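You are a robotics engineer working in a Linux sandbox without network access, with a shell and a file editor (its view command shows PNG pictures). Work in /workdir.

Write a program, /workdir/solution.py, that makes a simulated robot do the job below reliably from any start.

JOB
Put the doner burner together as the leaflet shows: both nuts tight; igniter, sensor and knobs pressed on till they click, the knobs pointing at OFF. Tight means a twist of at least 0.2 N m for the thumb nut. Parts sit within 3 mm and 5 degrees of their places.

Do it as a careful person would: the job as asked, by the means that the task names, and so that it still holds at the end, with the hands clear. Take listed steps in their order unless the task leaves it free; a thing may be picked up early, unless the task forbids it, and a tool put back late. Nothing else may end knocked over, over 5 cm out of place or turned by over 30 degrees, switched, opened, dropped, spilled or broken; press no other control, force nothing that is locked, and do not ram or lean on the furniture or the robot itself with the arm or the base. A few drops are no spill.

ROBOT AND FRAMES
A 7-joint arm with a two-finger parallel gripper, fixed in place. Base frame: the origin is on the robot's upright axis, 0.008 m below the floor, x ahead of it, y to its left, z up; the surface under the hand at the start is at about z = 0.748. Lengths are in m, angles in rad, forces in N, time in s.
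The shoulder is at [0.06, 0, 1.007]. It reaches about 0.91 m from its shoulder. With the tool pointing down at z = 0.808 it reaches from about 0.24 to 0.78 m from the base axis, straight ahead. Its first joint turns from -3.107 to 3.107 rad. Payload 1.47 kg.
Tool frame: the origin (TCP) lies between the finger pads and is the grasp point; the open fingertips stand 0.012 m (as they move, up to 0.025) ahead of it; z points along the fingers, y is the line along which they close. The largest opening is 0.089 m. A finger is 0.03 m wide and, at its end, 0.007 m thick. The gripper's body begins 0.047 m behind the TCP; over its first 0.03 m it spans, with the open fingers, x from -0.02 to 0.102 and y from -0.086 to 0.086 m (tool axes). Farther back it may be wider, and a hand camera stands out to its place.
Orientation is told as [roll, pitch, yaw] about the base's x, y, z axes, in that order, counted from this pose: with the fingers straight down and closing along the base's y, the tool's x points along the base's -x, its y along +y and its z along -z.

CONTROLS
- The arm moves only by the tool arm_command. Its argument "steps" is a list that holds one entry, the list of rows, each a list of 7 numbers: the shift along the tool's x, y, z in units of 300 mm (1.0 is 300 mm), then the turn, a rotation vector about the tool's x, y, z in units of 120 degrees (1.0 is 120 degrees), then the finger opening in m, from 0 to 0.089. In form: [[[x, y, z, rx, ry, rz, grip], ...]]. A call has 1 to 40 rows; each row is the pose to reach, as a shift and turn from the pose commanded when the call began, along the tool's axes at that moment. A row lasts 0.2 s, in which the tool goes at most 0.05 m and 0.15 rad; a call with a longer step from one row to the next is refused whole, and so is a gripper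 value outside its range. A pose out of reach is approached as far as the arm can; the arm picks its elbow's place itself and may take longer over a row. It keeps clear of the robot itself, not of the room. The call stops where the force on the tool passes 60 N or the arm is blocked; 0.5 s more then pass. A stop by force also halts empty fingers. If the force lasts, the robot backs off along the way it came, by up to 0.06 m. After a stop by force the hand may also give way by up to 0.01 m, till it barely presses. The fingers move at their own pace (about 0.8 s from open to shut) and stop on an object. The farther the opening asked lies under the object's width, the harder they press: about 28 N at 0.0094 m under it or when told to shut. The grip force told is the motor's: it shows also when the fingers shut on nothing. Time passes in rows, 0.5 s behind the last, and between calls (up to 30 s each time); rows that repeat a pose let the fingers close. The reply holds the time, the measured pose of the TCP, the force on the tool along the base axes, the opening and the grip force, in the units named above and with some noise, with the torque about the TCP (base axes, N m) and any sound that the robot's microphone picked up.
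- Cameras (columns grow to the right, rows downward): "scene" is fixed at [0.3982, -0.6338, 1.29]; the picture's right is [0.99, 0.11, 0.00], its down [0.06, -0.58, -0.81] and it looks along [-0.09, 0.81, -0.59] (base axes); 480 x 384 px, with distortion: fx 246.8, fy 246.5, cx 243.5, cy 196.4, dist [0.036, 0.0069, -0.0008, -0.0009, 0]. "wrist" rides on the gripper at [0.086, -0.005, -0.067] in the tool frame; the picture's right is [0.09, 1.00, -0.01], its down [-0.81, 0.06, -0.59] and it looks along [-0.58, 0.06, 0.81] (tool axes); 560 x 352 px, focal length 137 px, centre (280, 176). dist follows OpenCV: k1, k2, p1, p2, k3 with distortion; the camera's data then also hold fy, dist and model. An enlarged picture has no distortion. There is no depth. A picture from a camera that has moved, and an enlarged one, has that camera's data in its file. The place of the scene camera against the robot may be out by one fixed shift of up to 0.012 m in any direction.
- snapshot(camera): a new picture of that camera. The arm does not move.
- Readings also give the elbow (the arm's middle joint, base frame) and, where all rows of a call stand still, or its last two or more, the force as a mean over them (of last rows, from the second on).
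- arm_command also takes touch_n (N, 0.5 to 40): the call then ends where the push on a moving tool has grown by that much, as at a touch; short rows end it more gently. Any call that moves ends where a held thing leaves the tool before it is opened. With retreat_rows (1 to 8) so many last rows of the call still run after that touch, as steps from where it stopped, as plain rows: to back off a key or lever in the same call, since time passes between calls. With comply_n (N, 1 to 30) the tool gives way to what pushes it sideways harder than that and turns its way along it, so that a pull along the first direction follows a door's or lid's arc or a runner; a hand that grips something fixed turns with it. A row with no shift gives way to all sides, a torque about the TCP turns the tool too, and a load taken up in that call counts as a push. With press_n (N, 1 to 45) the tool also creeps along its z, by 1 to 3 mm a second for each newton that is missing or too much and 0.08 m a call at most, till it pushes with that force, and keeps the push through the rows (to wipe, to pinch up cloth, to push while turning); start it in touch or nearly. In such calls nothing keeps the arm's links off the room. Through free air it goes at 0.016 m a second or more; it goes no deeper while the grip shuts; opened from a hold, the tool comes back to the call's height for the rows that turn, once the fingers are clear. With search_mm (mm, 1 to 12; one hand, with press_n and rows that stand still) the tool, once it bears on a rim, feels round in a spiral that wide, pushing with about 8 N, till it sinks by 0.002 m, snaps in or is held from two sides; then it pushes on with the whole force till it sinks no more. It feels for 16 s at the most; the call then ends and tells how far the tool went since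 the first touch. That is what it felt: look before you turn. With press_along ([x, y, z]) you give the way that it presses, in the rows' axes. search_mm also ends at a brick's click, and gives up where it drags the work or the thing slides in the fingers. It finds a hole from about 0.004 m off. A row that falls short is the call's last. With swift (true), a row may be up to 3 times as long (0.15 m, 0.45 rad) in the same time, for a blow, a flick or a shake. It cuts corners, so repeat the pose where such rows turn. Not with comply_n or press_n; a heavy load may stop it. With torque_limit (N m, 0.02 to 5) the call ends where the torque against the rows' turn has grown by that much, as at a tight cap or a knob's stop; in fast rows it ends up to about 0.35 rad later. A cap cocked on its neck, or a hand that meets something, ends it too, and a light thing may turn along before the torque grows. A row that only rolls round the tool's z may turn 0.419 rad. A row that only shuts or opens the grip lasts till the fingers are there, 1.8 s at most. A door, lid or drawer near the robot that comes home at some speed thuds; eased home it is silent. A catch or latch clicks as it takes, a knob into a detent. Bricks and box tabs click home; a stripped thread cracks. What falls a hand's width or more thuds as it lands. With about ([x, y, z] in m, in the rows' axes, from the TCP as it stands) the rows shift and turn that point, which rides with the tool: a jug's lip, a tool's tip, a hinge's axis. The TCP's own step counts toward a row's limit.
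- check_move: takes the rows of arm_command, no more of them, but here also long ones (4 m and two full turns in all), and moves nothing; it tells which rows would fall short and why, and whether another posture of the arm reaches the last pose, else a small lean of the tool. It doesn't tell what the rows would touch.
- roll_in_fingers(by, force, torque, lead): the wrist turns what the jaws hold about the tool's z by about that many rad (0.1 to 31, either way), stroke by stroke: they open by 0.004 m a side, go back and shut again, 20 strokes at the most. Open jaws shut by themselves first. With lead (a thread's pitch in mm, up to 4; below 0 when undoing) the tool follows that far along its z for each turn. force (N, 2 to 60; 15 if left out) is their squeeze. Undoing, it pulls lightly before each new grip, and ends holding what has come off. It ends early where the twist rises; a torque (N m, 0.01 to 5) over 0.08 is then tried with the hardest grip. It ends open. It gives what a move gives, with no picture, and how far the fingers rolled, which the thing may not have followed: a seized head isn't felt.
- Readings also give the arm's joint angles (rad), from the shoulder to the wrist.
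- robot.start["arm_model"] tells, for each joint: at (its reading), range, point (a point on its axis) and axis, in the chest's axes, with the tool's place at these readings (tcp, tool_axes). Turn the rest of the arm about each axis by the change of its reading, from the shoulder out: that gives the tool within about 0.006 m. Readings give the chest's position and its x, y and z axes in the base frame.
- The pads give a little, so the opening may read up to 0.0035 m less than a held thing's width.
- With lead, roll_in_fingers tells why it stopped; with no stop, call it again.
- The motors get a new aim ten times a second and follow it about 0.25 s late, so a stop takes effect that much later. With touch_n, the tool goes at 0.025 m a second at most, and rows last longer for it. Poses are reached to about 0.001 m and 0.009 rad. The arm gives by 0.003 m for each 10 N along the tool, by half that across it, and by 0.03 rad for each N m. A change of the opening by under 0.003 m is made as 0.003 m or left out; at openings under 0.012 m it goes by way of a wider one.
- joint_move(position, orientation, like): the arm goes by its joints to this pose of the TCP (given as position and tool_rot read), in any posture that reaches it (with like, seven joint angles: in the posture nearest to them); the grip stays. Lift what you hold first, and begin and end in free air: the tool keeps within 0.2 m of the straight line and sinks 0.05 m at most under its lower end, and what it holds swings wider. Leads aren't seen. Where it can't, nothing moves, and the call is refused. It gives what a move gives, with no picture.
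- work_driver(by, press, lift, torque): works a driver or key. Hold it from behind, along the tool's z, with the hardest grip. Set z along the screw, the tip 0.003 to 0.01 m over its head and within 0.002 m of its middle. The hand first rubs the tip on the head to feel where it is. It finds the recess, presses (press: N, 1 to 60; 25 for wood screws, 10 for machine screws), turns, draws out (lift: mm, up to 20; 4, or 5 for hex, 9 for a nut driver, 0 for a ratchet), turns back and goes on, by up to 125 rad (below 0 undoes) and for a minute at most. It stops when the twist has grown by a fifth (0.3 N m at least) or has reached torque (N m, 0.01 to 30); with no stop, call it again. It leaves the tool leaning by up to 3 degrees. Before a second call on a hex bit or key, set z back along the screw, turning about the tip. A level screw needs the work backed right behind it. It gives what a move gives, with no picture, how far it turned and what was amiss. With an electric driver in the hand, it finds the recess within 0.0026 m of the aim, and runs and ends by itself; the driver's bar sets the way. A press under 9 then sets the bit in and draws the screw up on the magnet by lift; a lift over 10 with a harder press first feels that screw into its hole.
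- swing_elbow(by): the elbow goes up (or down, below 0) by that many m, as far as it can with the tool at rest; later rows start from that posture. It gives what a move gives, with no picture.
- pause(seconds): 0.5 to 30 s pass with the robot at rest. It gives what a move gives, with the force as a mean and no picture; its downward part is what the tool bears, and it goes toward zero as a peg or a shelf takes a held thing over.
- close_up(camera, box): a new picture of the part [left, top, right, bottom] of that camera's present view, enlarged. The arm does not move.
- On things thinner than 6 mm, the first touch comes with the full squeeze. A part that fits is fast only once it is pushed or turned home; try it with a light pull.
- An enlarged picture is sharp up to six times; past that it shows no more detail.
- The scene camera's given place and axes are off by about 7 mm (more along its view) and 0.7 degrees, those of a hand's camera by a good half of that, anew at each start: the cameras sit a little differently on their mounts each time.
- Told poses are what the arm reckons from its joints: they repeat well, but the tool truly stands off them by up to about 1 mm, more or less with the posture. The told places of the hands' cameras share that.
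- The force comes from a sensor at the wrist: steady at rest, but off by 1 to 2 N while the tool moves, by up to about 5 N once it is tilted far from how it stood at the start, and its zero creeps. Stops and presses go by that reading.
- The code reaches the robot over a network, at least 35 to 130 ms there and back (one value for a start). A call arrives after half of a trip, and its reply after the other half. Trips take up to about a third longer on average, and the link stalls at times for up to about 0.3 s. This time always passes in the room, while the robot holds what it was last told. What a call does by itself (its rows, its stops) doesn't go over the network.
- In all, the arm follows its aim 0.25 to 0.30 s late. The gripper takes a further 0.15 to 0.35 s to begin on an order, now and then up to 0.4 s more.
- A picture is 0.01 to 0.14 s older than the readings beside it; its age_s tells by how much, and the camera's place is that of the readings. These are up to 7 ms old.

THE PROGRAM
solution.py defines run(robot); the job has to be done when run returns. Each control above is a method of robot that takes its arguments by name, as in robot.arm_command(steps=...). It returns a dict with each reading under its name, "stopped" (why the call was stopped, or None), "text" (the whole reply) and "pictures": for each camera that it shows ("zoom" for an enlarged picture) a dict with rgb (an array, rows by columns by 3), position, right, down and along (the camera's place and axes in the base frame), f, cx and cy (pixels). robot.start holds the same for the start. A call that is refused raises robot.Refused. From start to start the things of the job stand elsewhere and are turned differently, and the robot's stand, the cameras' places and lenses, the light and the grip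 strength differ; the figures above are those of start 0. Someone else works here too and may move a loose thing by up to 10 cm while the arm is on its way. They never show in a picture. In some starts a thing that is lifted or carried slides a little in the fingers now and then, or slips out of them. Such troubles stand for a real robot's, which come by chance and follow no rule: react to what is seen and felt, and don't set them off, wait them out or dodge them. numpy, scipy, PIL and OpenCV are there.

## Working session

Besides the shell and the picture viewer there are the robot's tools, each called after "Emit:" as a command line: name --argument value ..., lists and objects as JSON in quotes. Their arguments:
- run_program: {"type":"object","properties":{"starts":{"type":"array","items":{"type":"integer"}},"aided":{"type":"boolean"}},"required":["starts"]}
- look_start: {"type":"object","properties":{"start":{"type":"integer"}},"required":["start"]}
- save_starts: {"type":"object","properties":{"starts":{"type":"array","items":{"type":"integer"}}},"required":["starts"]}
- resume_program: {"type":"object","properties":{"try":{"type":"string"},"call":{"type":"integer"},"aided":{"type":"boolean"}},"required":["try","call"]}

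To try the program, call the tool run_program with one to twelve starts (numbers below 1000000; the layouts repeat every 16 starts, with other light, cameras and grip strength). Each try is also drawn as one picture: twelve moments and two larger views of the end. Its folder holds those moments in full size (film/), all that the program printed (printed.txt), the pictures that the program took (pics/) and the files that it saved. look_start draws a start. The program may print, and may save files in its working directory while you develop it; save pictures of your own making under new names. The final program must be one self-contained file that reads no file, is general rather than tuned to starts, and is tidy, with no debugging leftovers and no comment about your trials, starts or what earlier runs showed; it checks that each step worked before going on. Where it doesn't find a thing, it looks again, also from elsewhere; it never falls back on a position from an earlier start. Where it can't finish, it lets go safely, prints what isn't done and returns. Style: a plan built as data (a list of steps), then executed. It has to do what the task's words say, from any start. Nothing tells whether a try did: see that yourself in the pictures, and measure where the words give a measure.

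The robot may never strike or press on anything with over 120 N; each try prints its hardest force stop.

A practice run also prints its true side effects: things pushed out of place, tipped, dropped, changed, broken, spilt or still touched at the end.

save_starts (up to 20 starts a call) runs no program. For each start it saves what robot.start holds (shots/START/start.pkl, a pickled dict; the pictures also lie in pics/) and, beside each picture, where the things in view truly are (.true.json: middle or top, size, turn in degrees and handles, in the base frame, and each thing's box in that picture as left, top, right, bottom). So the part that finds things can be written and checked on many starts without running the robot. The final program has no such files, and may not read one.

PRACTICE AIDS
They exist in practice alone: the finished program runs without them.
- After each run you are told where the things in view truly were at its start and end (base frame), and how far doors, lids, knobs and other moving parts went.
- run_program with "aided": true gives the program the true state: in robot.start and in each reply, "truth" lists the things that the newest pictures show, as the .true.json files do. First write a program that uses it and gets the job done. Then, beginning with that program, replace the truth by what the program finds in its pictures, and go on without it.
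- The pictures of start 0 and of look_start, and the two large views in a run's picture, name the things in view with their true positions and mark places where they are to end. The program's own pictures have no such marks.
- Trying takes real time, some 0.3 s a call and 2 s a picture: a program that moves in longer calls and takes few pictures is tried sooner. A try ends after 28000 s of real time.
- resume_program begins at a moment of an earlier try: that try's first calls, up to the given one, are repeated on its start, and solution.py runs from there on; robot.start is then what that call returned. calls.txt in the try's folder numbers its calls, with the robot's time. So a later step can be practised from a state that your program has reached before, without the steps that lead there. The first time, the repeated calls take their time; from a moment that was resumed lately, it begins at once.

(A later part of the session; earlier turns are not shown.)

```bash
cd /workdir && cat src/l_fitting.py
```

```text
# ---------------------------------------------------------------- handling the parts

SQUEEZE = 0.0105        # how far under a part's width the fingers are told to go: the full grip
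THREAD_PITCH = 0.00125
SEATED, TIGHT = 0.17, (0.21, 0.25, 0.3, 0.34)   # twists in N m


class Handler(Scout):
    """Picks loose parts up and puts them down."""

    def __init__(self, robot):
        super().__init__(robot)
        self.held_width = 0.0
        self.taken_from = None

    def pick(self, part, grasp):
        arm, scene = self.arm, self.scene
        in_hand = grasp.tool.inverse() * part.pose
        clear = UP * scene.obstacles().lift_clear(hand(grasp.tool, grasp.opening), part.top + 0.012)
        arm.opening = min(grasp.opening, WIDE_OPEN)
        self.fly_over(leaned(grasp.tool.shifted(clear)))
        views, others = [self.eye.close_up(part.middle, 0.04 + 1.5 * part.radius)], scene.things(part)
        if part.kind == "guard":
            seen = fit(views, part, [0, 0.02, 0, 0, 0, 0, 0], others=others, axes=part.pose.R)
        else:
            seen = level_fit(views, part, others)
        if match(views, seen, others) < 0.42 or norm(seen.middle - part.middle) > 0.004:
            raise Trouble(f"the {part.kind} is no longer where it was")
        tool = seen.pose * in_hand.inverse()
        arm.settle(leaned(tool.shifted(clear)))
        scene.balked.append(tool)
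        if arm.lower(tool, 0.005) > 0.003:
            raise Trouble(f"the fingers met something on their way to the {part.kind}")
        if abs(arm.grip(grasp.width - SQUEEZE) - grasp.width) > 0.004:
            arm.grip(grasp.opening)
            raise Trouble(f"the fingers did not get hold of the {part.kind}")
        scene.loose.remove(part)
        off_aim = (arm.pose.into(seen.pose.p) - in_hand.p) * [1, 0, 1]
        self.held = part.at(grasp.held.pose.shifted(off_aim))
        self.held_width = grasp.width
        aside = scene.way_out(seen)
        self.taken_from = seen.pose.shifted(aside)
        if aside.any():
            arm.go(arm.aim.shifted(aside + MM * UP), 0.004)
        arm.go(leaned(arm.aim.shifted(0.02 * UP)), 0.008)
        scene.balked.pop()

    def holding(self):
        return self.held is not None and self.arm.width > self.held_width - 0.005

    def sight_held(self):
        """Checks how the part sits in the fingers."""
        if not self.holding():
            raise Trouble(f"the {self.held.kind} slipped out of the fingers")
        tool = self.arm.pose
        part, = self.carried(tool)
        view = self.eye.close_up(part.middle, 0.03 + 1.5 * part.radius)
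        seen = in_fingers(view, part, tool)
        if match([view], seen) > 0.5:
            self.held = seen.at(tool.inverse() * seen.pose)

    def let_go(self, play=0.007):
        """Opens the fingers and lifts them off the part. Gives the part as it was left."""
        arm = self.arm
        part, = self.carried(arm.pose)
        self.held = None
        arm.grip(arm.width + play)
        lift = part.top - hand(arm.pose, arm.width).bottom + 0.01
        arm.move(leaned(arm.aim.shifted(UP * lift)), 0.012)
        return part

    def set_down(self, spot):
        """Puts the held part on the spot or, failing that, back where it came from."""
        obstacles = self.scene.obstacles()

        def landing():
            _, tool = least_crowded(landings(self.held, self.held_width, spot), self.held_width, obstacles)
            return tool or leaned(self.taken_from * self.held.pose.inverse())

        self.fly_over(landing())
        self.sight_held()
        self.travel(landing().shifted(0.015 * UP))
        self.lay_down(0.018)

    def shift(self, part):
        """Moves a loose part to a free spot, righting it as far as the wrist can."""
        obstacles, spot = self.scene.obstacles(part), self.scene.free_spot(part)
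        for holds in (HOLDS[part.kind], off_centre(HOLDS[part.kind])):
            grasp = best_grasp(part, holds, obstacles,
                               lambda held, width: least_crowded(landings(held, width, spot), width, obstacles)[0])
            if grasp:
                self.pick(part, grasp)
                return self.set_down(spot)
        beside = [body for body in self.scene.loose if body is not part and body.distance(part.cloud).min() < 0.02]
        if not any(map(self.drag, [part, *beside])):
            raise Trouble(f"the fingers find no way to the {part.kind}")

    def drag(self, part):
        """Bears lightly on a part with the shut fingers and draws it out of its corner, if they find room."""
        arm, scene = self.arm, self.scene
        tool, shift = best_drag(part, scene.obstacles(part))
        if not tool:
            return False
        arm.opening = 0.0
        self.travel(tool.shifted(0.012 * UP))
        arm.lower(tool.shifted(UP * (part.middle[2] - part.top)), 0.002)
        arm.move(arm.aim.shifted(shift), 0.002, press_n=5, press_along=(-UP @ arm.aim.R).tolist())
        arm.aim = arm.pose
        arm.move(leaned(arm.aim.shifted(0.02 * UP)), 0.008)
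        scene.loose.remove(part)
        scene.loose.insert(0, part.at(part.pose.shifted(shift)))
        self.sight_rest()
        return True

    def lay_down(self, depth):
        """Lowers the held part till it is borne, by that depth at most, and leaves it there."""
        arm, scene = self.arm, self.scene
        arm.lower(arm.aim.shifted(-depth * UP), 0.002)
        roomy = scene.obstacles().room(hand(arm.pose, arm.width + 0.02)) > 0.003
        scene.loose.insert(0, self.let_go(0.02) if roomy else self.let_go())

    def free_hand(self):
        """Gets the hand empty and clear of things after a mishap."""
        arm, scene = self.arm, self.scene
        if self.held and not self.holding():
            dropped, = self.carried(arm.pose)
            self.held = None
            foot = np.append(dropped.middle[:2], max(scene.levels(dropped.middle, 0)))
            scene.loose.insert(0, resting(dropped.kind, scene.scale, dropped.pose.R, foot))
        if not self.held and arm.opening < arm.width - 0.002:
            arm.grip(arm.width + 0.007)
        self.rise(OVER_CASE)
        if self.held:
            self.set_down(scene.free_spot(*self.carried(arm.pose)))
        self.sight_rest()


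class Fitter(Handler):
    """Carries out the steps of the plan."""

    def targets(self, step, height):
        case = self.scene.case
        return [Pose(case.out([*step.spot, height]), case.pose.R @ turn_z(angle)) for angle in turns(step.ways)]

    def seating(self, step, held, width, obstacles, strict=True):
        """The cost and the tool pose for putting a part so held into its place."""
        rise = (step.mouth - step.rest + 6) * MM
        more_tilt, slack = (0, 0) if strict else (0.03, 0.002)
        most_tilt = 0.11 * (step.kind in ("tile", "guard")) + more_tilt
        return least_crowded(seatings(held, self.targets(step, step.rest), rise, most_tilt), width, obstacles, slack)

    def fetch(self, step):
        """Takes the step's part in a hold in which it fits, shifting or righting it first if there is none."""
        holds = [hold for hold in HOLDS[step.kind] if np.isfinite(hold.spare)]
        for _ in range(5):
            part = self.locate(step.kind)
            obstacles = self.scene.obstacles(part)
            grasp = best_grasp(part, holds, obstacles,
                               lambda held, width: self.seating(step, held, width, obstacles)[0],
                               most_slant=0.55 if step.kind == "tile" else MOST_LEAN)
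            if grasp:
                return self.pick(part, grasp)
            self.shift(part)
        raise Trouble(f"the {step.kind} cannot be held so that it fits")

    def hover(self, step, tool_of):
        """Goes over the step's spot and measures the case there; tool_of() gives the pose that is aimed at."""
        for _ in range(3):
            self.fly_over(tool_of(), OVER_CASE)
            if self.sight_case(step):
                return
        raise Trouble("the case cannot be made out")

    def put_in(self, step):
        """Carries the held part to its spot, lowers it in and lets it go."""
        arm, scene = self.arm, self.scene
        depth, near_enough = (np.array([step.mouth, step.caught]) - step.rest) * scene.scale * MM

        def seat():
            _, tool = self.seating(step, self.held, self.held_width, scene.obstacles(), strict=False)
            if not tool:
                raise Trouble(f"the {step.kind} sits badly in the fingers")
            lowest = self.carried(tool)[0].bottom
            return tool.shifted(UP * max(scene.case.out([0, 0, step.rest])[2] - lowest, 0))

        for searches in (0, 1, 2) if step.kind == "tile" else (2, 2):
            self.hover(step, seat)
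            self.sight_held()
            tool = seat()
            arm.settle(tool.shifted(UP * (depth + 0.006)))
            if arm.insert(tool, near_enough, searches) and self.holding():
                left_at = self.let_go().pose
                place = min(self.targets(step, step.rest), key=lambda pose: angle_off(pose, left_at))
                scene.fitted[step] = scene.case.pose.inverse() * place
                return
        raise Trouble(f"the {step.kind} does not go in")

    def check(self, step):
        """Looks whether the part sits at its spot and gives its height in mm. If not, it counts as loose again."""
        scene = self.scene
        views = self.two_views(scene.fitted_part(step))
        self.sight_case(step)
        guess, place = scene.fitted_part(step), scene.fitted.pop(step)
        grade, seen = scene.recognise(views, guess)
        if grade > FAIR:
            *spot, height = scene.case.into(seen.pose.p)
            askew = min(angle_off(pose, seen.pose) for pose in self.targets(step, height))
            limits = (2.6, 2.7, 0.06) if step.kind == "tile" else (6, 4.5, 0.3)
            if np.all(np.less((norm(np.subtract(spot, step.spot)), height - step.rest, askew), limits)):
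                scene.fitted[step] = place
                return height
        scene.loose.insert(0, seen if grade > LIKELY else guess)
        raise Trouble(f"the {step.kind} does not sit in its place")

    def grips_in_place(self, step, hold, height):
        """For each pitch that leaves room, the tool poses round the fitted part, sorted by their roll."""
        obstacles = self.scene.obstacles(step)
        part = self.scene.part(step.kind, self.targets(step, height)[0])
        sunk = UP * (step.home - height) * MM
        for pitch in PITCHES[:15]:
            grasps = [grasp_of(part, hold, about, pitch, -np.inf) for about in hold.turns]
            tools = [g.tool for g in grasps if g and reachable(g.tool)
                     and obstacles.room(hand(g.tool.shifted(sunk), g.width + 0.01)) > 0.003]
            if tools:
                yield sorted(tools, key=roll)

    def reach_in(self, step, tool, opening):
        """Brings the open fingers down round a part on the case."""
        arm, scene = self.arm, self.scene
        arm.opening, on_case = opening, scene.case.pose.inverse() * tool
        self.hover(step, lambda: scene.case.pose * on_case)
        tool = scene.case.pose * on_case
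        arm.settle(leaned(tool.shifted(0.02 * UP)))
        if arm.lower(tool, 0.004) > 0.003:
            raise Trouble(f"the fingers met something on their way to the {step.kind}")

    def back_out(self, opening):
        self.arm.grip(opening)
        self.arm.go(leaned(self.arm.aim.shifted(0.03 * UP)), 0.012)

    def click(self, step, height):
        """Presses the part straight down till it is heard to snap in."""
        arm, hold = self.arm, PRESS_HOLDS[step.kind]
        if "snap" in arm.heard:
            return
        tools = next(self.grips_in_place(step, hold, height), None)
        if not tools:
            raise Trouble(f"the fingers find no way to the {step.kind}")
        width = hold.width * self.scene.scale * MM
        self.reach_in(step, min(tools, key=strain), width + 0.012)
        arm.grip(width - SQUEEZE)
        arm.push_till_snap()
        self.back_out(width + 0.01)
        if "snap" not in arm.heard:
            raise Trouble(f"the {step.kind} did not click")

    def screw(self, step, height):
        """Runs the nut down stroke by stroke and tightens it."""
        scene, hold = self.scene, HOLDS["nut"][0]
        arcs = (longest_arc(tools) for tools in self.grips_in_place(step, hold, height))
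        first, sweep = next((arc for arc in arcs if arc[1] > 1.0), (None, 0))
        if not first:
            raise Trouble("there is no room to turn the nut")
        width, travel = np.array([hold.width, height - step.home]) * scene.scale * MM
        self.reach_in(step, first, width + 0.01)
        strokes = Strokes(self.arm, scene.case.out([*step.spot, 0]), sweep, width, travel)
        most_turn = 2 * np.pi * (travel + 0.005) / THREAD_PITCH
        for _ in range(80):
            if strokes.turn(sweep, SEATED, 0.13) or strokes.turned > most_turn:
                break
        borne = list(takewhile(lambda twist: any([strokes.turn(0.6, twist, 0.03) for _ in range(2)]), TIGHT))
        self.back_out(width + 0.008)
        if not borne or self.check(step) > step.home + 3.5:
            raise Trouble("the nut is not tight yet")

    def do(self, step):
        if step not in self.scene.fitted:
            self.fetch(step)
            self.arm.heard = ""
            self.put_in(step)
        height = max(self.check(step), step.home)
        if step.finish:
            getattr(self, step.finish)(step, height)


class Strokes:
    """Turns a nut with the fingers, which start round it and may swing by sweep about the stud."""

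    def __init__(self, arm, stud, sweep, width, travel):
        self.arm, self.stud, self.sweep, self.width, self.travel = arm, stud, sweep, width, travel
        self.first = arm.aim
        self.angle = self.turned = 0.0

    def tool_at(self, angle, turned):
        sunk = min(turned * THREAD_PITCH / (2 * np.pi), self.travel)
        return self.first.turned(-UP * angle, self.stud).shifted(-UP * sunk)

    def turn(self, length, twist, pace):
        """Makes one stroke. Tells whether the nut bore the twist, which ends it."""
        arm = self.arm
        start = 0.0 if self.angle + min(length, 0.5) > self.sweep else self.angle
        arm.follow([self.tool_at(a, self.turned) for a in steps_to(self.angle, start, ROW_TURN)])
        unloaded = arm.torque[2]
        if abs(arm.grip(self.width - SQUEEZE) - self.width) > 0.004:
            raise Trouble("the nut is not between the fingers")
        angles = steps_to(start, min(start + length, self.sweep), pace)
        stopped = arm.follow([self.tool_at(a, self.turned + a - start) for a in angles],
                             torque_limit=max(twist + unloaded - arm.torque[2], 0.03))
        borne = stopped and "torque" in str(arm.reply["stopped"])
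        self.angle = start + (0.3 - turn_vector(arm.pose.R @ self.tool_at(start, 0).R.T)[2]) % (2 * np.pi) - 0.3
        self.turned += self.angle - start
        arm.grip(self.width + 0.008)
        return borne


def longest_arc(tools):
    """Of tool poses round a nut, sorted by roll: the first of the longest unbroken run, and its angle."""
    gaps = np.flatnonzero(np.diff([roll(tool) for tool in tools]) > 0.4) + 1
    arc = max(np.split(np.arange(len(tools)), gaps), key=len)
    arc = arc[max(0, (len(arc) - 17) // 2):][:17]
    return tools[arc[0]], (len(arc) - 1) * np.pi / 12
```

```bash
cd /workdir && cat src/k_looking.py src/j_plan.py src/m_run.py
```

```text
# ---------------------------------------------------------------- getting about and looking

ROUGH_TABLE_Z = 0.742
OUTLOOKS = [    # bearings in which the case is looked for, and the score that will do then
    ((0.6, 0, -0.6), 0.45), ((-1.2, 1.2), 0.45), ((1.8, 0.9, 0.3, -0.3, -0.9, -1.8), 0.28)]
SURVEY_RINGS = [(0.33, 1.1, 4), (0.55, 1.1, 5), (0.78, 1.0, 6)]     # distance, half the sweep, pictures
SURVEY_SIDES = (0.0, 0.7, -0.7)                                     # the hand's turn, from sweep to sweep
OVER_TABLE, OVER_CASE, OVER_ALL = 0.075, 0.115, 0.3                 # heights to travel at


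def table_point(distance, angle):
    return np.append((SHOULDER + distance * heading(angle))[:2], ROUGH_TABLE_Z)


class Scout:
    """Moves the hand clear of things and keeps the scene up to date."""

    def __init__(self, robot):
        self.arm = Arm(robot)
        self.eye = Eye(self.arm)
        self.scene = None
        self.held = None    # the part in the fingers, in the tool's frame
        self.examined = []  # guesses of the present search that were followed up in vain
        self.sides = cycle(SURVEY_SIDES)

    def carried(self, tool):
        """What the fingers hold with the tool at this pose: one part or none."""
        return [self.held.at(tool * self.held.pose)] if self.held else []

    def load(self, tool):
        return [hand(tool, max(self.arm.width, self.arm.opening)), *self.carried(tool)]

    def raised(self, tool, height):
        lowest = min(body.bottom for body in self.load(tool))
        return leaned(tool.shifted(UP * max(0, self.scene.table_z + height - lowest)))

    def rise(self, height):
        self.arm.move(self.raised(self.arm.aim, height), 0.015)

    def free_way(self, goal, least_height):
        """The poses over the tool and over the goal between which nothing is in the way."""
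        obstacles = self.scene.obstacles()
        for height in np.arange(least_height, OVER_ALL + 0.02, 0.02):
            start, end = self.raised(self.arm.aim, height), self.raised(goal, height)
            if all(obstacles.room(body, below=0.012) > 0.012
                   for tool in poses_between(start, end, 0.02) for body in self.load(tool)):
                break
        return start, end

    def fly_over(self, goal, least_height=OVER_TABLE):
        """Rises and goes over the goal; if the arm ends in a bad posture, it unfolds and comes again."""
        arm = self.arm
        for unfolded in (False, True):
            start, end = self.free_way(goal, least_height)
            if norm(start.p - arm.aim.p) > 0.003:
                arm.go(start, 0.025)
            arm.go(end, 0.035 if self.held else ROW_SHIFT)
            if (arm.keep_elbow_up() or unfolded) and norm(arm.pose.p - end.p) < 0.01:
                return
            self.rise(OVER_ALL)
            arm.unfold()
        raise Trouble("the arm does not get there")

    def travel(self, goal):
        self.fly_over(goal)
        if norm(goal.p - self.arm.aim.p) > MM:
            self.arm.go(goal, 0.03)

    def sweep(self, case):
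        """Pictures of the whole table within reach round the case, taken from other places than the last time."""
        views, side = [], next(self.sides)
        for n, (distance, half, count) in enumerate(SURVEY_RINGS):
            for angle in np.linspace(half, -half, count) * (-1) ** n + 0.3 * side:
                target = table_point(distance, bearing(case.middle - SHOULDER) + angle)
                self.arm.swing_to(self.eye.viewpoint(target, 0.4, side))
                views.append(self.eye.close_up(target, 0.49, 0.3))
        return views

    def calibrate_on(self, case):
        """Looks at the case from all round to calibrate the camera. Gives the case, or None if it is not one."""
        arm, eye = self.arm, self.eye
        views, finger_views = [], []
        arm.swing_to(eye.viewpoint(case.pose.p, 0.36))
        for distance, side, lean, opening in CALIBRATION_VIEWS:
            arm.opening = opening
            arm.go(eye.viewpoint(case.pose.p, distance, side, lean=lean))
            views.append(eye.close_up(case.pose.p, 0.44, 0.2))
            finger_views.append(eye.finger_view())
        case = eye.calibrate(case, views, finger_views)
        arm.go(leaned(arm.aim.shifted(0.2 * UP)))
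        if match(views, case) > 0.5:
            return case
        eye.mount = Pose()
        return None

    def find_case(self):
        """Looks out from near the robot, ever further round it, till the whole case shows."""
        views = []
        for angles, least_score in OUTLOOKS:
            for angle in angles:
                target = table_point(0.64, angle)
                self.arm.swing_to(self.eye.viewpoint(target, 0.5, lean=0.45))
                views.append(self.eye.close_up(target, 0.85))
            score, case = find_large("case", views, ROUGH_TABLE_Z, np.zeros(3), [0.97, 1.03],
                                     lambda points: np.abs(norm((points - SHOULDER)[..., :2]) - 0.58) < 0.27)
            if score > least_score and abs(bearing(case.middle - SHOULDER)) < 1.35 * max(angles):
                case = self.calibrate_on(case)
                if case:
                    return case
        raise Lost("the burner case was not found")

    def get_bearings(self):
        """Finds the case and takes stock of the parts."""
        self.arm.unfold()
        case = self.find_case()
        views = self.sweep(case)
        self.scene = Scene(views, case)
        for kind in ("guard", "tile", "knob", "spacer", "nut", "sensor", "igniter"):
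            self.examined.clear()
            self.make_do(self.take_stock(kind, views, LAID_OUT, trust=0.62))

    def missing(self, part, ruled_out=()):
        """Whether this may be a part that is needed and not yet known."""
        known = self.scene.all_of(part.kind)
        return len(known) < sum(step.kind == part.kind for step in PLAN) and all(
            norm((part.middle - body.middle)[:2]) > min(0.9 * part.radius, 0.03) for body in [*known, *ruled_out])

    def take_stock(self, kind, views, scope=FALLEN, trust=np.inf):
        """Follows up the likeliest places in the views till no such part is missing. Gives the doubtful finds."""
        doubtful = []
        for merit, guess in self.scene.leads(kind, views, scope):
            if self.missing(guess, self.examined) and len(doubtful) < 6:
                grade, part = self.scene.recognise(self.two_views(guess), guess) if merit < trust else (PLAIN, guess)
                if grade > SURE:
                    self.scene.loose.append(part)
                else:
                    self.examined.append(guess)
                    doubtful.append((grade, part))
        return doubtful

    def make_do(self, doubtful):
        """Takes the best of the doubtful finds for the parts that are still missing."""
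        for grade, part in best_first(doubtful):
            if grade > LIKELY and self.missing(part):
                self.scene.loose.append(part)

    def viewpoints(self, body):
        """Pairs of tool poses that show the body from two sides, the best pair first."""
        eye, along = self.eye, body.pose.R[:, 0]
        for further, side in product((0, 0.06, 0.15), (0, 0.8, -0.8, 1.6, -1.6)):
            if body.kind == "guard":
                across = wrap(2 * (bearing(along) - bearing(body.middle - SHOULDER)) + np.pi) / 2
                yield [eye.viewpoint(body.middle + shift * along, 0.22 + further, across + side / 3)
                       for shift in (-0.1, 0.1)]
            else:
                yield [eye.viewpoint(body.middle, 0.17 + 0.7 * body.radius + further, side + split, UNDER_FINGERS)
                       for split in (-0.8, 0.8)]

    def two_views(self, body):
        """Close-ups of the body's place from two sides."""
        obstacles = self.scene.obstacles()

        def faults(tools):
            return sum(2 * (obstacles.room(hand(tool, WIDE_OPEN), below=0.015) <= 0.015) + (not reachable(tool))
                       for tool in tools)

        span = (0.48, 0.2) if body.kind == "guard" else (0.07 + 1.3 * body.radius,)
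        views = []
        for tool in min(self.viewpoints(body), key=faults):
            self.travel(tool)
            views.append(self.eye.close_up(body.middle, *span))
        return views

    def look_round(self, point, span):
        """A wide picture from over a point of the table."""
        point = np.append(point[:2], self.scene.table_z + 0.015)
        self.travel(self.eye.viewpoint(point, 0.38))
        return [self.eye.close_up(point, span, 0.3)]

    def search_table(self, kind):
        self.rise(OVER_ALL)
        return self.take_stock(kind, self.sweep(self.scene.case))

    def find_again(self, guess):
        """Looks for a loose part where it was, then round there, then all over the table. Tells whether one showed."""
        scene, count = self.scene, len(self.scene.loose)
        views = self.two_views(guess)
        scene.loose.remove(guess)
        grade, part = scene.recognise(views, guess)
        if grade > SURE:
            scene.loose.append(part)
            return True
        doubtful = self.take_stock(guess.kind, self.look_round(guess.middle, 0.45 + 2 * guess.radius))
        if len(scene.loose) < count:
            self.make_do([(grade, part), *doubtful, *self.search_table(guess.kind)])
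        return len(scene.loose) >= count

    def locate(self, kind):
        """A loose part of the kind, freshly measured; any that lies on the case comes first."""
        scene = self.scene
        self.examined.clear()
        for sweeps in range(len(SURVEY_SIDES) + 1):
            if sweeps:
                self.make_do(self.search_table(kind))
            known = [body for body in scene.loose if body.kind == kind]
            if any(map(self.find_again, sorted(known, key=lambda body: not covers(scene.case, body.middle)))):
                return scene.loose[-1]
        raise Lost(f"no {kind} was found")

    def sight_rest(self):
        """Finds the guard's rest afresh, and the guard on it; they are light and easily knocked aside."""
        scene = self.scene
        if not scene.rest:
            return
        views = self.look_round(scene.rest.middle, 0.55)
        rest = scene.large("rest", views, 0, REST_SCALES)
        if rest and match(views, rest) > 0.4:
            scene.rest = rest
        for n, known in enumerate(scene.loose):
            guard = known.kind == "guard" and scene.large("guard", views, REST_TOP * MM, [scene.scale])
            if guard and match(views, guard) > max(match(views, known), 0.4):
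                scene.loose[n] = guard

    def sight_case(self, step):
        """Measures the case afresh from over a step's spot. If it is far off, finds it again and says False."""
        scene = self.scene
        others = scene.assembly() + self.carried(self.arm.pose)
        views = [self.eye.close_up(scene.case.out([*step.spot, 0]), 0.3, 0.16)]
        case = fit(views, scene.case, [0.01, 0.01, 0, 0, 0, 0.03, 0], (4, 3, 2, 1.5, 1, 1), others)
        if match(views, case, others) > 0.45:
            scene.case = case
            return True
        views = self.look_round(scene.case.middle, 0.7)
        others = scene.assembly() + self.carried(self.arm.pose)
        _, found = find_large("case", views, scene.table_z, scene.table_tone, [scene.scale], scene.on_table)
        fits = [level_fit(views, body, others) for body in (scene.case, found) if body]
        _, scene.case = best_match(views, fits, others)
        return False


# ---------------------------------------------------------------- the plan

@dataclass(frozen=True, eq=False)
class Step:
    """One part goes to its spot on the case. Heights are those of its foot over the case's top, in mm."""
    name: str
    kind: str
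    spot: tuple
    mouth: float            # where it meets its pocket, socket, stud or stem
    caught: float           # from where on it can only go further in
    rest: float             # how far it goes in by its own weight
    home: float             # where it ends
    ways: int               # in how many turns about its axis it fits
    finish: str = ""        # "click" or "screw"


PLAN = [
    *(Step(f"tile {n}", "tile", spot, RIM_TOP, 2.3, 0, 0, 2) for n, spot in enumerate(POCKETS, 1)),
    Step("igniter", "igniter", SOCKETS[0], SOCKET_TOP, 8, 3.5, 2, 24, "click"),
    Step("sensor", "sensor", SOCKETS[1], SOCKET_TOP, 8, 3.5, 2, 24, "click"),
    *(Step(f"spacer {n}", "spacer", spot, STUD_TOP, 20, 0, 0, 24) for n, spot in enumerate(STUDS, 1)),
    Step("guard", "guard", (0, STUDS[0][1]), STUD_TOP, 27, 22, 22, 2),
    *(Step(f"nut {n}", "nut", spot, STUD_TOP, 41, 37.5, 30, 24, "screw") for n, spot in enumerate(STUDS, 1)),
    *(Step(f"knob {n}", "knob", spot, STEM_TOP, 10.5, 7, 5.5, 1, "click") for n, spot in enumerate(DIALS, 1)),
]


# ---------------------------------------------------------------- the job

def recover(fitter):
    """Empties the hand: onto a free spot if that can be done, else onto whatever is under it."""
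    for _ in range(3):
        try:
            return fitter.free_hand()
        except (Trouble, fitter.arm.robot.Refused) as trouble:
            print(f"freeing the hand: {trouble}")
    if fitter.held:
        fitter.lay_down(OVER_ALL)


def carry_out(fitter, step):
    """Does a step, and takes it up again after each mishap."""
    for _ in range(8):
        try:
            return fitter.do(step)
        except (Trouble, fitter.arm.robot.Refused) as trouble:
            print(f"{step.name}: {trouble}")
            recover(fitter)
    raise Lost(f"{step.name} failed time and again")


def run(robot):
    fitter, left = Fitter(robot), list(PLAN)
    try:
        fitter.get_bearings()
        while left:
            carry_out(fitter, left[0])
            left.pop(0)
        print("The burner is put together.")
    except (Trouble, Lost, robot.Refused) as reason:
        print(f"Stopped: {reason}. Not done: {', '.join(step.name for step in left)}.")
    if fitter.scene:
        fitter.rise(OVER_ALL)
```

```bash
cd /workdir && cat src/i_grasps.py; cat tmp/g319.py; cat lib.py
```

```text
# ---------------------------------------------------------------- choosing grasps

@dataclass(frozen=True, eq=False)
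class Hold:
    """A way to hold a part, in its own frame and in mm."""
    width: float
    turns: np.ndarray       # the turns about the part's axis in which it may be taken
    points: np.ndarray      # what the pads should cover, before that turn
    spare: float = -np.inf  # the fingers stay this high above the part's foot; without it the part cannot be put in
    cost: float = 0.0
    line: tuple = (0, 1, 0)     # along which the fingers close, before that turn
    aside: float = 0.0          # how far the fingers keep off the middle
    bank: float = 0.0           # by how much the pads are to turn the part about its x as they close, in rad


def round_hold(width, low, high, *rest):
    return Hold(width, turns(24), patch(0, 0, range(low, high)), *rest)


def end_holds(length):
    return [Hold(length, turns(1), patch(0, 0, length / 2), cost=0.6, line=(0, 0, way)) for way in (1, -1)]


def off_centre(holds):
    """The holds shifted along the pads, for parts that lie close to something."""
    return [replace(hold, aside=aside, cost=hold.cost + abs(aside) / 40)
            for hold in holds for aside in (-7, 7, -12, 12, -19, 19)]


def flank(low, high, half=12):
    return patch(range(-half, half + 1, 3), 0, range(low, high))


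PROBE_HOLDS = [round_hold(12, 17, 36, 17), round_hold(12, 26, 35, 3, 0.3), round_hold(12, 14, 34), *end_holds(51)]
HOLDS = {
    "tile": [Hold(45, turns(2), flank(6, 13), 5.3), Hold(45, turns(2), flank(3, 12)),
             Hold(65, turns(2, np.pi / 2), flank(3, 12)),
             Hold(78.5, np.radians([50, -50, 130, -130]), flank(3, 12, 6), cost=0.5)],
    "igniter": PROBE_HOLDS,
    "sensor": PROBE_HOLDS,
    "spacer": [round_hold(18, 7, 22, 7), round_hold(18, 12, 22, 1, 0.3), round_hold(18, 8, 22), *end_holds(22)],
    "guard": [Hold(56, turns(2), flank(-2 - 3 * abs(n), 8), -4 - 3 * abs(n), 0.2 * abs(n), bank=0.15 * n)
              for n in range(-2, 3)],
    "nut": [round_hold(27.5, 5, 14, 3.5), round_hold(27.5, 5, 13), *end_holds(14)],
    "knob": [Hold(12, turns(2, np.pi / 2), flank(15, 27), 13.5), round_hold(38, 3, 11), *end_holds(28)],
}
SHOULDER_HOLD = round_hold(4, 39, 48, 40)
PRESS_HOLDS = {"igniter": SHOULDER_HOLD, "sensor": SHOULDER_HOLD, "knob": HOLDS["knob"][0]}
PITCHES = np.radians([0, 4, -4, 8, -8, 13, -13, 18, -18, 24, -24, 30, -30, 37, -37, 45, -45, 54, -54])
SET_TILTS = {   # the tilts at which a part may be let go; from the small ones it falls upright
    "tile": [0, 30], "igniter": [0, 90], "sensor": [0, 90], "spacer": [0, 20, 90], "guard": [],
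    "nut": [0, 30, 90, 180], "knob": [0, 20, 40, 90, 130, 180]}
MOST_LEAN = 1.0
LEAST_ROOM = 0.0012


@dataclass(frozen=True, eq=False)
class Grasp:
    tool: Pose
    held: Body      # the part in the tool's frame, once it is gripped
    width: float
    opening: float
    cost: float


def grasp_of(part, hold, about, pitch, floor):
    """The grasp that covers most of the hold with the fingers over the floor, if there is any."""
    if hold.bank:
        part = part.at(part.pose.turned(hold.bank * part.pose.R[:, 0], part.middle))
    closing = part.pose.R @ turn_z(about) @ hold.line
    if abs(closing[2]) > 0.3:
        return None
    along = turn(closing * pitch) @ unit(closing * closing[2] - UP)
    R = np.column_stack([np.cross(closing, along), closing, along])
    width = hold.width * part.scale * MM
    points = part.out(hold.points @ turn_z(about).T)
    offsets = patch(hold.aside or range(-14, 15), 0, np.arange(-2, 16, 0.5)) * MM
    tips = points.mean(0) + offsets @ R.T
    corners = tips[:, None] + np.outer([-0.016, 0.016], R[:, 0])
    free = corners[..., 2].min(1) - (width / 2 + 0.012) * abs(closing[2]) > floor
    free &= part.into(corners)[..., 2].min(1) >= hold.spare
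    local = (points - tips[:, None]) @ R
    covered = ((np.abs(local[..., 0]) < 0.0135) & (local[..., 2] < -0.0005)).mean(1) * free
    best = (covered - 8 * np.abs(offsets[:, 0]) - 2 * offsets[:, 2]).argmax()
    if covered[best] < 0.2:
        return None
    tool = Pose(tips[best] - along * tip_depth(width), R)
    return Grasp(tool, part.at(tool.inverse() * part.pose), width, width, hold.cost + 0.5 * (1 - covered[best]))


def lean_of(tool):
    return angle_between(-UP, tool.R[:, 2])


def strain(tool):
    """The cost of a pose for the arm: leaning, rolling and stretching."""
    lean = lean_of(tool)
    if lean > MOST_LEAN or not reachable(tool):
        return np.inf
    return lean + 2 * max(lean - 0.6, 0) ** 2 + 0.02 * roll(tool) ** 2 + 4 * max(stretch(tool) - 0.63, 0)


def crowding(room):
    return np.inf if room < LEAST_ROOM else max(1 - room / 0.009, 0) ** 2


def cheapest(options, further_cost):
    """Options are (cost, thing); further_cost(thing) gives (more cost, result) and is slow."""
    best = (np.inf, None)
    for cost, thing in sorted(options, key=lambda option: option[0]):
        if cost >= best[0]:
            break
        more, result = further_cost(thing)
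        if cost + more < best[0]:
            best = (cost + more, result)
    return best


def least_crowded(options, width, obstacles, slack=0.0):
    """Of (cost, tool pose) options the cheapest in which the fingers can let go, with its cost."""
    return cheapest(options, lambda tool: (crowding(obstacles.room(hand(tool, width + 0.005)) + slack), tool))


def seatings(held, targets, rise, most_tilt):
    """The tool poses, with their costs, that lower the held part by rise onto one of the targets."""
    for target in targets:
        wanted = (target * held.pose.inverse()).shifted(UP * rise)
        if stretch(wanted) < MOST_STRETCH + 0.3 * most_tilt:
            tool = leaned(wanted, target.p + UP * rise)
            tilt = angle_between(tool.R[:, 2], wanted.R[:, 2])
            if tilt <= most_tilt + 1e-6:
                yield strain(tool) + 5 * tilt, tool.shifted(-UP * rise)


def handy(part):
    """Whether the part lies turned so that the wrist can take it on from there."""
    away = heading(bearing(part.middle - SHOULDER))
    if part.axis[2] < 0.7:
        return -0.55 < unit(part.axis * [1, 1, 0]) @ away < 0.2
    return part.kind != "knob" or part.pose.R[:, 1] @ away > -0.3


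def landings(held, width, spot):
    """The tool poses, with their costs, that set the held part down on the spot; upright is best."""
    if abs(held.axis[1]) > 0.9:
        lies = [FINGERS_DOWN @ held.pose.R]
    else:
        tilts = {sign * np.radians(angle) for angle in SET_TILTS[held.kind] for sign in (1, -1)}
        lies = [turn(tilt * held.pose.R[1]) for tilt in tilts]
    for part in (resting(held.kind, held.scale, R, spot) for R in lies):
        tool, tilt = part.pose * held.pose.inverse(), angle_between(part.axis, UP)
        fall = max(spot[2] + MM - hand(tool, width).bottom, 0)
        if lean_of(tool) < MOST_LEAN and fall < 0.012:
            for yaw in np.outer(turns(12), UP):
                if handy(part.at(part.pose.turned(yaw, spot))):
                    turned = tool.turned(yaw, spot).shifted(fall * UP)
                    yield strain(turned) + tilt + 1.5 * tilt ** 2 + 40 * fall, turned


def best_grasp(part, holds, obstacles, release_cost, most_slant=np.pi):
    """The cheapest grasp, counting what release_cost(the part in the tool's frame, width) adds; or None."""
    floor = obstacles.table_z if part.kind == "guard" else max(part.bottom, obstacles.table_z)
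    grasps = [grasp_of(part, hold, about, pitch, floor + 0.002 * (part.axis[2] > 0.7))
              for hold in holds for about in hold.turns for pitch in PITCHES]

    def slant(grasp):
        return angle_between(-grasp.held.axis, UP)

    def further_cost(grasp):
        cost, play = min((crowding(obstacles.room(hand(grasp.tool, grasp.width + play))) + extra, play)
                         for play, extra in ((0.014, 0), (0.009, 0.1), (0.005, 0.4)))
        if np.isfinite(cost):
            cost += sum(angle_off(grasp.tool, tool) + 20 * norm(grasp.tool.p - tool.p) < 0.6
                        for tool in obstacles.balked)
            cost += release_cost(grasp.held, grasp.width) - slant(grasp)
        return cost, replace(grasp, opening=grasp.width + play)

    options = [(g.cost + strain(g.tool) + slant(g), g) for g in grasps if g and slant(g) < most_slant]
    return cheapest(options, further_cost)[1]


def best_drag(part, obstacles):
    """The pose in which the shut fingers can bear on the part, if any, and the shift that frees it most."""
    outline, top = KDTree(part.cloud[:, :2]), np.append(part.middle[:2], part.top)
    points = obstacles.points[obstacles.points[:, 2] > part.bottom + 0.002]

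    def out_of_reach(shift):
        gaps, _ = outline.query((points - shift)[:, :2])
        too_far = norm((top + shift - SHOULDER)[:2]) - 0.78
        return np.exp(np.append(0.6 * (points[:, 2] - part.bottom) - gaps, too_far) / 0.01).sum()

    shift, options = min(0.025 * heading(turns(24)), key=out_of_reach), []
    for ahead, yaw, lean in product(np.arange(0, 1.4, 0.13), turns(24), 0.79 * np.linspace(0, 1, 8) ** 0.6):
        spot, R = top + ahead * shift, attitude(yaw, outward(top, lean))
        lowest = np.append(np.clip(-10 * R[2, :2], -1, 1) * [0.016, 0.007], tip_depth(0))
        tool = Pose(spot - R @ lowest, R)
        if covers(part, spot, -3) if lean else np.all(np.abs(tool.into(top)[:2]) < [0.011, 0.004]):
            options.append((strain(tool) + 0.75 * ahead + 0.5 * (not covers(part, spot, -5.5)), tool))
    return least_crowded(options, 0, obstacles)[1], shift
import sys; sys.path.insert(0,'/workdir')
from lib import *
np.set_printoptions(precision=4)
V,sc=plain_views('048_start319'); print(D(sc.case),sc.scale)
true=body_at(sc,'guard',dict(yaw=-94,centre=np.array([0.54,-0.052,0.754])))
def al(b): return '%.1f'%(true.into(b.middle)[0])
for name,W in ('survey',sc.S),('round',[V[564]]):
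    for m,g in sc.leads('guard',W,2): print(name,'%.2f'%m,D(g),al(g))
for ns in (558,561),(567,570):
    W=[V[n] for n in ns]
    for k in range(-5,6):
        b=level_fit(W,true.at(true.pose*Pose(np.array([14.95*k*MM*sc.scale,0,0]))))
        print(ns,k,al(b),'match %.2f grade %.2f'%(match(W,b),evidence(W,b,[])/FULL_EVIDENCE['guard']))
"""offline helpers: exec source pieces, draw overlays"""
import sys, glob, time, json
from dat import *
from mont import mont
for _f in sorted(glob.glob('/workdir/src/[a-y]_*.py')): exec(compile(open(_f).read(),_f,'exec'))
def draw(view,bodies,others=(),k=2,crop=None,found=False):
    im=cv2.resize(np.clip(view.rgb,0,255).astype('u1')[:,:,::-1],None,fx=k,fy=k,interpolation=cv2.INTER_CUBIC).copy()
    for b in bodies:
        e=find_edges(view,b,0.8*MM,[o for o in others if o is not b])
        for p,w in zip(e.pixels,e.weights):
            x,y=np.round((p+0.5)*k-0.5).astype(int); im[y:y+1+(k>1),x:x+1+(k>1)]=(0,255,0) if w>0.4 else (0,0,255)
    if crop:
        c=((view.project(bodies[0].middle)+0.5)*k).astype(int); h=int(crop/view.pixel_size(bodies[0].middle)*k/2)
        im=cv2.getRectSubPix(im,(2*h,2*h),(float(c[0]),float(c[1])))
    return im
def sq(im,n): return cv2.resize(im,(n,n),interpolation=cv2.INTER_AREA if im.shape[0]>n else cv2.INTER_CUBIC)
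from scipy.spatial import cKDTree
def _all(shape,eye): return np.vstack([shape.fixed,shape.marks]+[e for s in shape.solids for e in s.contour(eye,shape.step)])[:,:3]
def dims_step(make,D,free,groups,window,spread):
    """groups: list of (views, body); one Gauss-Newton step of shape dims, eliminating each group's pose (spread: 7 or 13 with mount)"""
    base=make(D); pert=[make({**D,k:D[k]+1e-4}) for k in free]
    H=np.eye(len(free))*1e-2; g=np.zeros(len(free)); n=len(spread)
    for views,b in groups:
        b=replace(b,shape=base); Js=[];Es=[];Ws=[]
        for v in views:
            e=find_edges(v,b,window*MM)
            if len(e.local)==0: continue
            eye=b.into(v.pose.p); A=_all(base,eye); idx=cKDTree(A).query(e.local)[1]
            r=edge_errors(v,b,e); J=[]
            for sh in pert:
                B=_all(sh,eye)
                loc=B[idx] if len(B)==len(A) else e.local
                J.append((edge_errors(v,b,replace(e,local=loc))-r)/1e-4)
            for d in np.eye(13)[:n]*1e-6:
                J.append((edge_errors(v,displaced(b,d),e,v.pose*Pose(d[7:10],turn(d[10:])))-r)/1e-6)
            tol=np.maximum(0.3*window*MM,0.4*e.sizes)
            Js.append(np.array(J).T);Es.append(r);Ws.append(e.weights/(1+(r/tol)**2)/(3*tol)**2)
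        J=np.vstack(Js);r=np.concatenate(Es);w=np.concatenate(Ws)
        A=(J.T*w)@J; a=J.T@(w*r); m=len(free)
        C=A[m:,m:]+np.diag(1/np.maximum(spread,1e-9)**2)
        H+=A[:m,:m]-A[:m,m:]@np.linalg.solve(C,A[m:,:m]); g+=a[:m]-A[:m,m:]@np.linalg.solve(C,a[m:])
    st=-np.linalg.solve(H,g)
    return {**D,**{k:D[k]+1.3*s for k,s in zip(free,st)}}
def showD(D): print({k:round(float(v),2) for k,v in D.items()})

def calib(s):
    c=pickle.load(open('/workdir/tmp/cal.pkl','rb'))[s]; return Pose(c[0],c[1])
def true_body(kind,shape,t,sc):
    return Body(kind,shape,Pose(np.array([*t['centre'][:2],t['foot_top_z'][0]]),turn_z(np.radians(t['yaw']))),sc)

def rundir(s): return sorted(glob.glob(f'/workdir/runs/*_start{s}'))[-1] if isinstance(s,int) else '/workdir/runs/'+s
def views_of(s,mount=None):
    out=[]
    with open(rundir(s)+'/views.pkl','rb') as f:
        while True:
            try: d=pickle.load(f)
            except EOFError: return out
            R=d['R']; v=View(dict(rgb=cv2.imdecode(d['png'],1),f=d['f'],cx=d['c'][0],cy=d['c'][1],position=d['p'],right=R[:,0],down=R[:,1],along=R[:,2]),mount or Pose(*d['mount']),[hand(Pose(*d['tool']),d['w'],False)])
            v.n,v.by,v.t,v.truth,v.tool,v.w=d['n'],d['by'],d['t'],d['truth'],Pose(*d['tool']),d['w']; out.append(v)
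NAMES={'burner tile':'tile','spacer':'spacer','thumb nut':'nut','gas knob':'knob','spark igniter':'igniter','flame sensor':'sensor','parts board':'board','burner guard':'guard','guard rest':'rest','burner case':'case','burner leaflet':'leaflet'}
def truths(V): return list({(t['name'],*t['centre']):t for v in V for t in v.truth or []}.values())
def mosaic(V,z,cell=0.002,bodies=()):
    global tones
    old=tones; tones=lambda v,b:cv2.GaussianBlur(v.rgb,(0,0),b); S=Sheet(V,z,cell); tones=old
    im=S.tones[:,:,::-1].astype('u1').copy()
    for b in bodies:
        if b is None: continue
        ij=np.round((b.cloud-S.points[0,0])[:,1::-1]/cell).astype('i4'); cv2.polylines(im,[cv2.convexHull(ij)],True,(0,255,0))
    return im[::-1,::-1].copy()
def img(v): return v.rgb[:,:,::-1].astype('u1')

def scene_of(run,V=None):
    """Scene rebuilt from a debug run's survey (no loose parts)"""
    import os,re
    V=V or views_of(run); mount=V[-1].told.inverse()*V[-1].pose
    S=[v for v in V if v.by=='sweep'][:15]; C=[v for v in V if v.by in('get_bearings','calibrate_on')][-7:]
    for v in S+C: v.pose=v.told*mount
    fn=f'/workdir/tmp/scene2_{rundir(run).split("/")[-1]}.pkl'
    if os.path.exists(fn): p,R,sc,rest=pickle.load(open(fn,'rb'))
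    else:
        m=[re.search(r'case\[(.*?)\] yaw(\S+)',l) for l in open(rundir(run)+'/log.txt') if 'match calibrate_on' in l or 'match get_bearings' in l][-1]
        case=Body('case',SHAPES['case'],Pose(R=turn_z(np.radians(float(m[2])))),1.0); case=case.at(case.pose.shifted(np.array(m[1].split(),float)-case.middle))
        case=fit(C,case,[.05,.05,.05,0,0,.2,.1],(14,12,10,8,6,5,4,3,2,2,1.5,1,1)); p,R,sc,rest=case.pose.p,case.pose.R,case.scale,None
    old=Scene.large
    if rest is not None: Scene.large=lambda s,k,*a:rest[k] and Body(k,SHAPES[k],Pose(*rest[k][:2]),rest[k][2])
    scene=Scene(S,Body('case',SHAPES['case'],Pose(p,R),sc)); Scene.large=old
    pickle.dump((p,R,sc,{k:b and (b.pose.p,b.pose.R,b.scale) for k,b in (('board',scene.board),('rest',scene.rest))}),open(fn,'wb'))
    return scene
def logged(run,fn):
    """(view numbers, kind, middle) of the match lines of a function"""
    import re; out={}
    for l in open(rundir(run)+'/log.txt'):
        m=re.match(r'\s+match %s v\[(.*?)\] \S+ (\w+)\[(.*?)\]'%fn,l)
        if m: out[m[1]]=([int(x) for x in m[1].split(',')],m[2],np.array(m[3].split(),float))
    return list(out.values())
def true_near(V,kind,p):
    T=[t for v in V for t in v.truth or [] if NAMES.get(t['name'])==kind]
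    return min(T,key=lambda t:norm(t['centre']-p)) if T else None
def body_at(scene,kind,t):
    b=scene.part(kind,Pose(R=turn_z(np.radians(t['yaw'])))); return b.at(b.pose.shifted(t['centre']-b.middle))

def plain_views(run):
    """Views of a plain run by picture number; mount and case from the calibration pictures. Gives (V, scene)"""
    import os
    d=rundir(run); V={}
    for f in sorted(glob.glob(d+'/pics/*_zoom.png'),key=lambda f:int(os.path.basename(f).split('_')[0])):
        n=int(os.path.basename(f).split('_')[0]); v=View({**json.load(open(f[:-3]+'json')),'rgb':cv2.imread(f)[:,:,::-1]}); v.n=n; V[n]=v
    L=list(V.values()); fn=f'/workdir/tmp/plain_{run}.pkl'
    k=next(i for i,v in enumerate(L) if i and norm(v.told.p-L[i-1].told.p)<0.002)-1
    C=L[k:k+14:2]; S=L[k+14:k+29]
    seat=Pose(np.array([0.086,-0.005,-0.067]),Rotation.from_matrix(np.column_stack([[0.09,1,-0.01],[-0.81,0.06,-0.59],[-0.58,0.06,0.81]])).as_matrix())
    for v in S+L[:k]: v.blockers=[hand(v.told*seat.inverse(),0.089,False)]
    if os.path.exists(fn): mp,mR,p,R,sc=pickle.load(open(fn,'rb'))
    else:
        _,case=find_large('case',L[:k],ROUGH_TABLE_Z,np.zeros(3),[0.97,1.03],lambda q:np.abs(norm((q-SHOULDER)[...,:2])-0.58)<0.27)
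        eye=Eye.__new__(Eye); case=eye.calibrate(case,C,[]); mp,mR,p,R,sc=eye.mount.p,eye.mount.R,case.pose.p,case.pose.R,case.scale
        pickle.dump((mp,mR,p,R,sc),open(fn,'wb'))
    for v in L: v.pose=v.told*Pose(mp,mR)
    scene=Scene(S,Body('case',SHAPES['case'],Pose(p,R),sc)); scene.S=S
    return V,scene
def D(b): return '%s%s yaw%.0f tilt%.0f'%(b.kind,b.middle.round(4),np.degrees(bearing(b.pose.R[:,0])),np.degrees(angle_between(b.axis,UP)))
```

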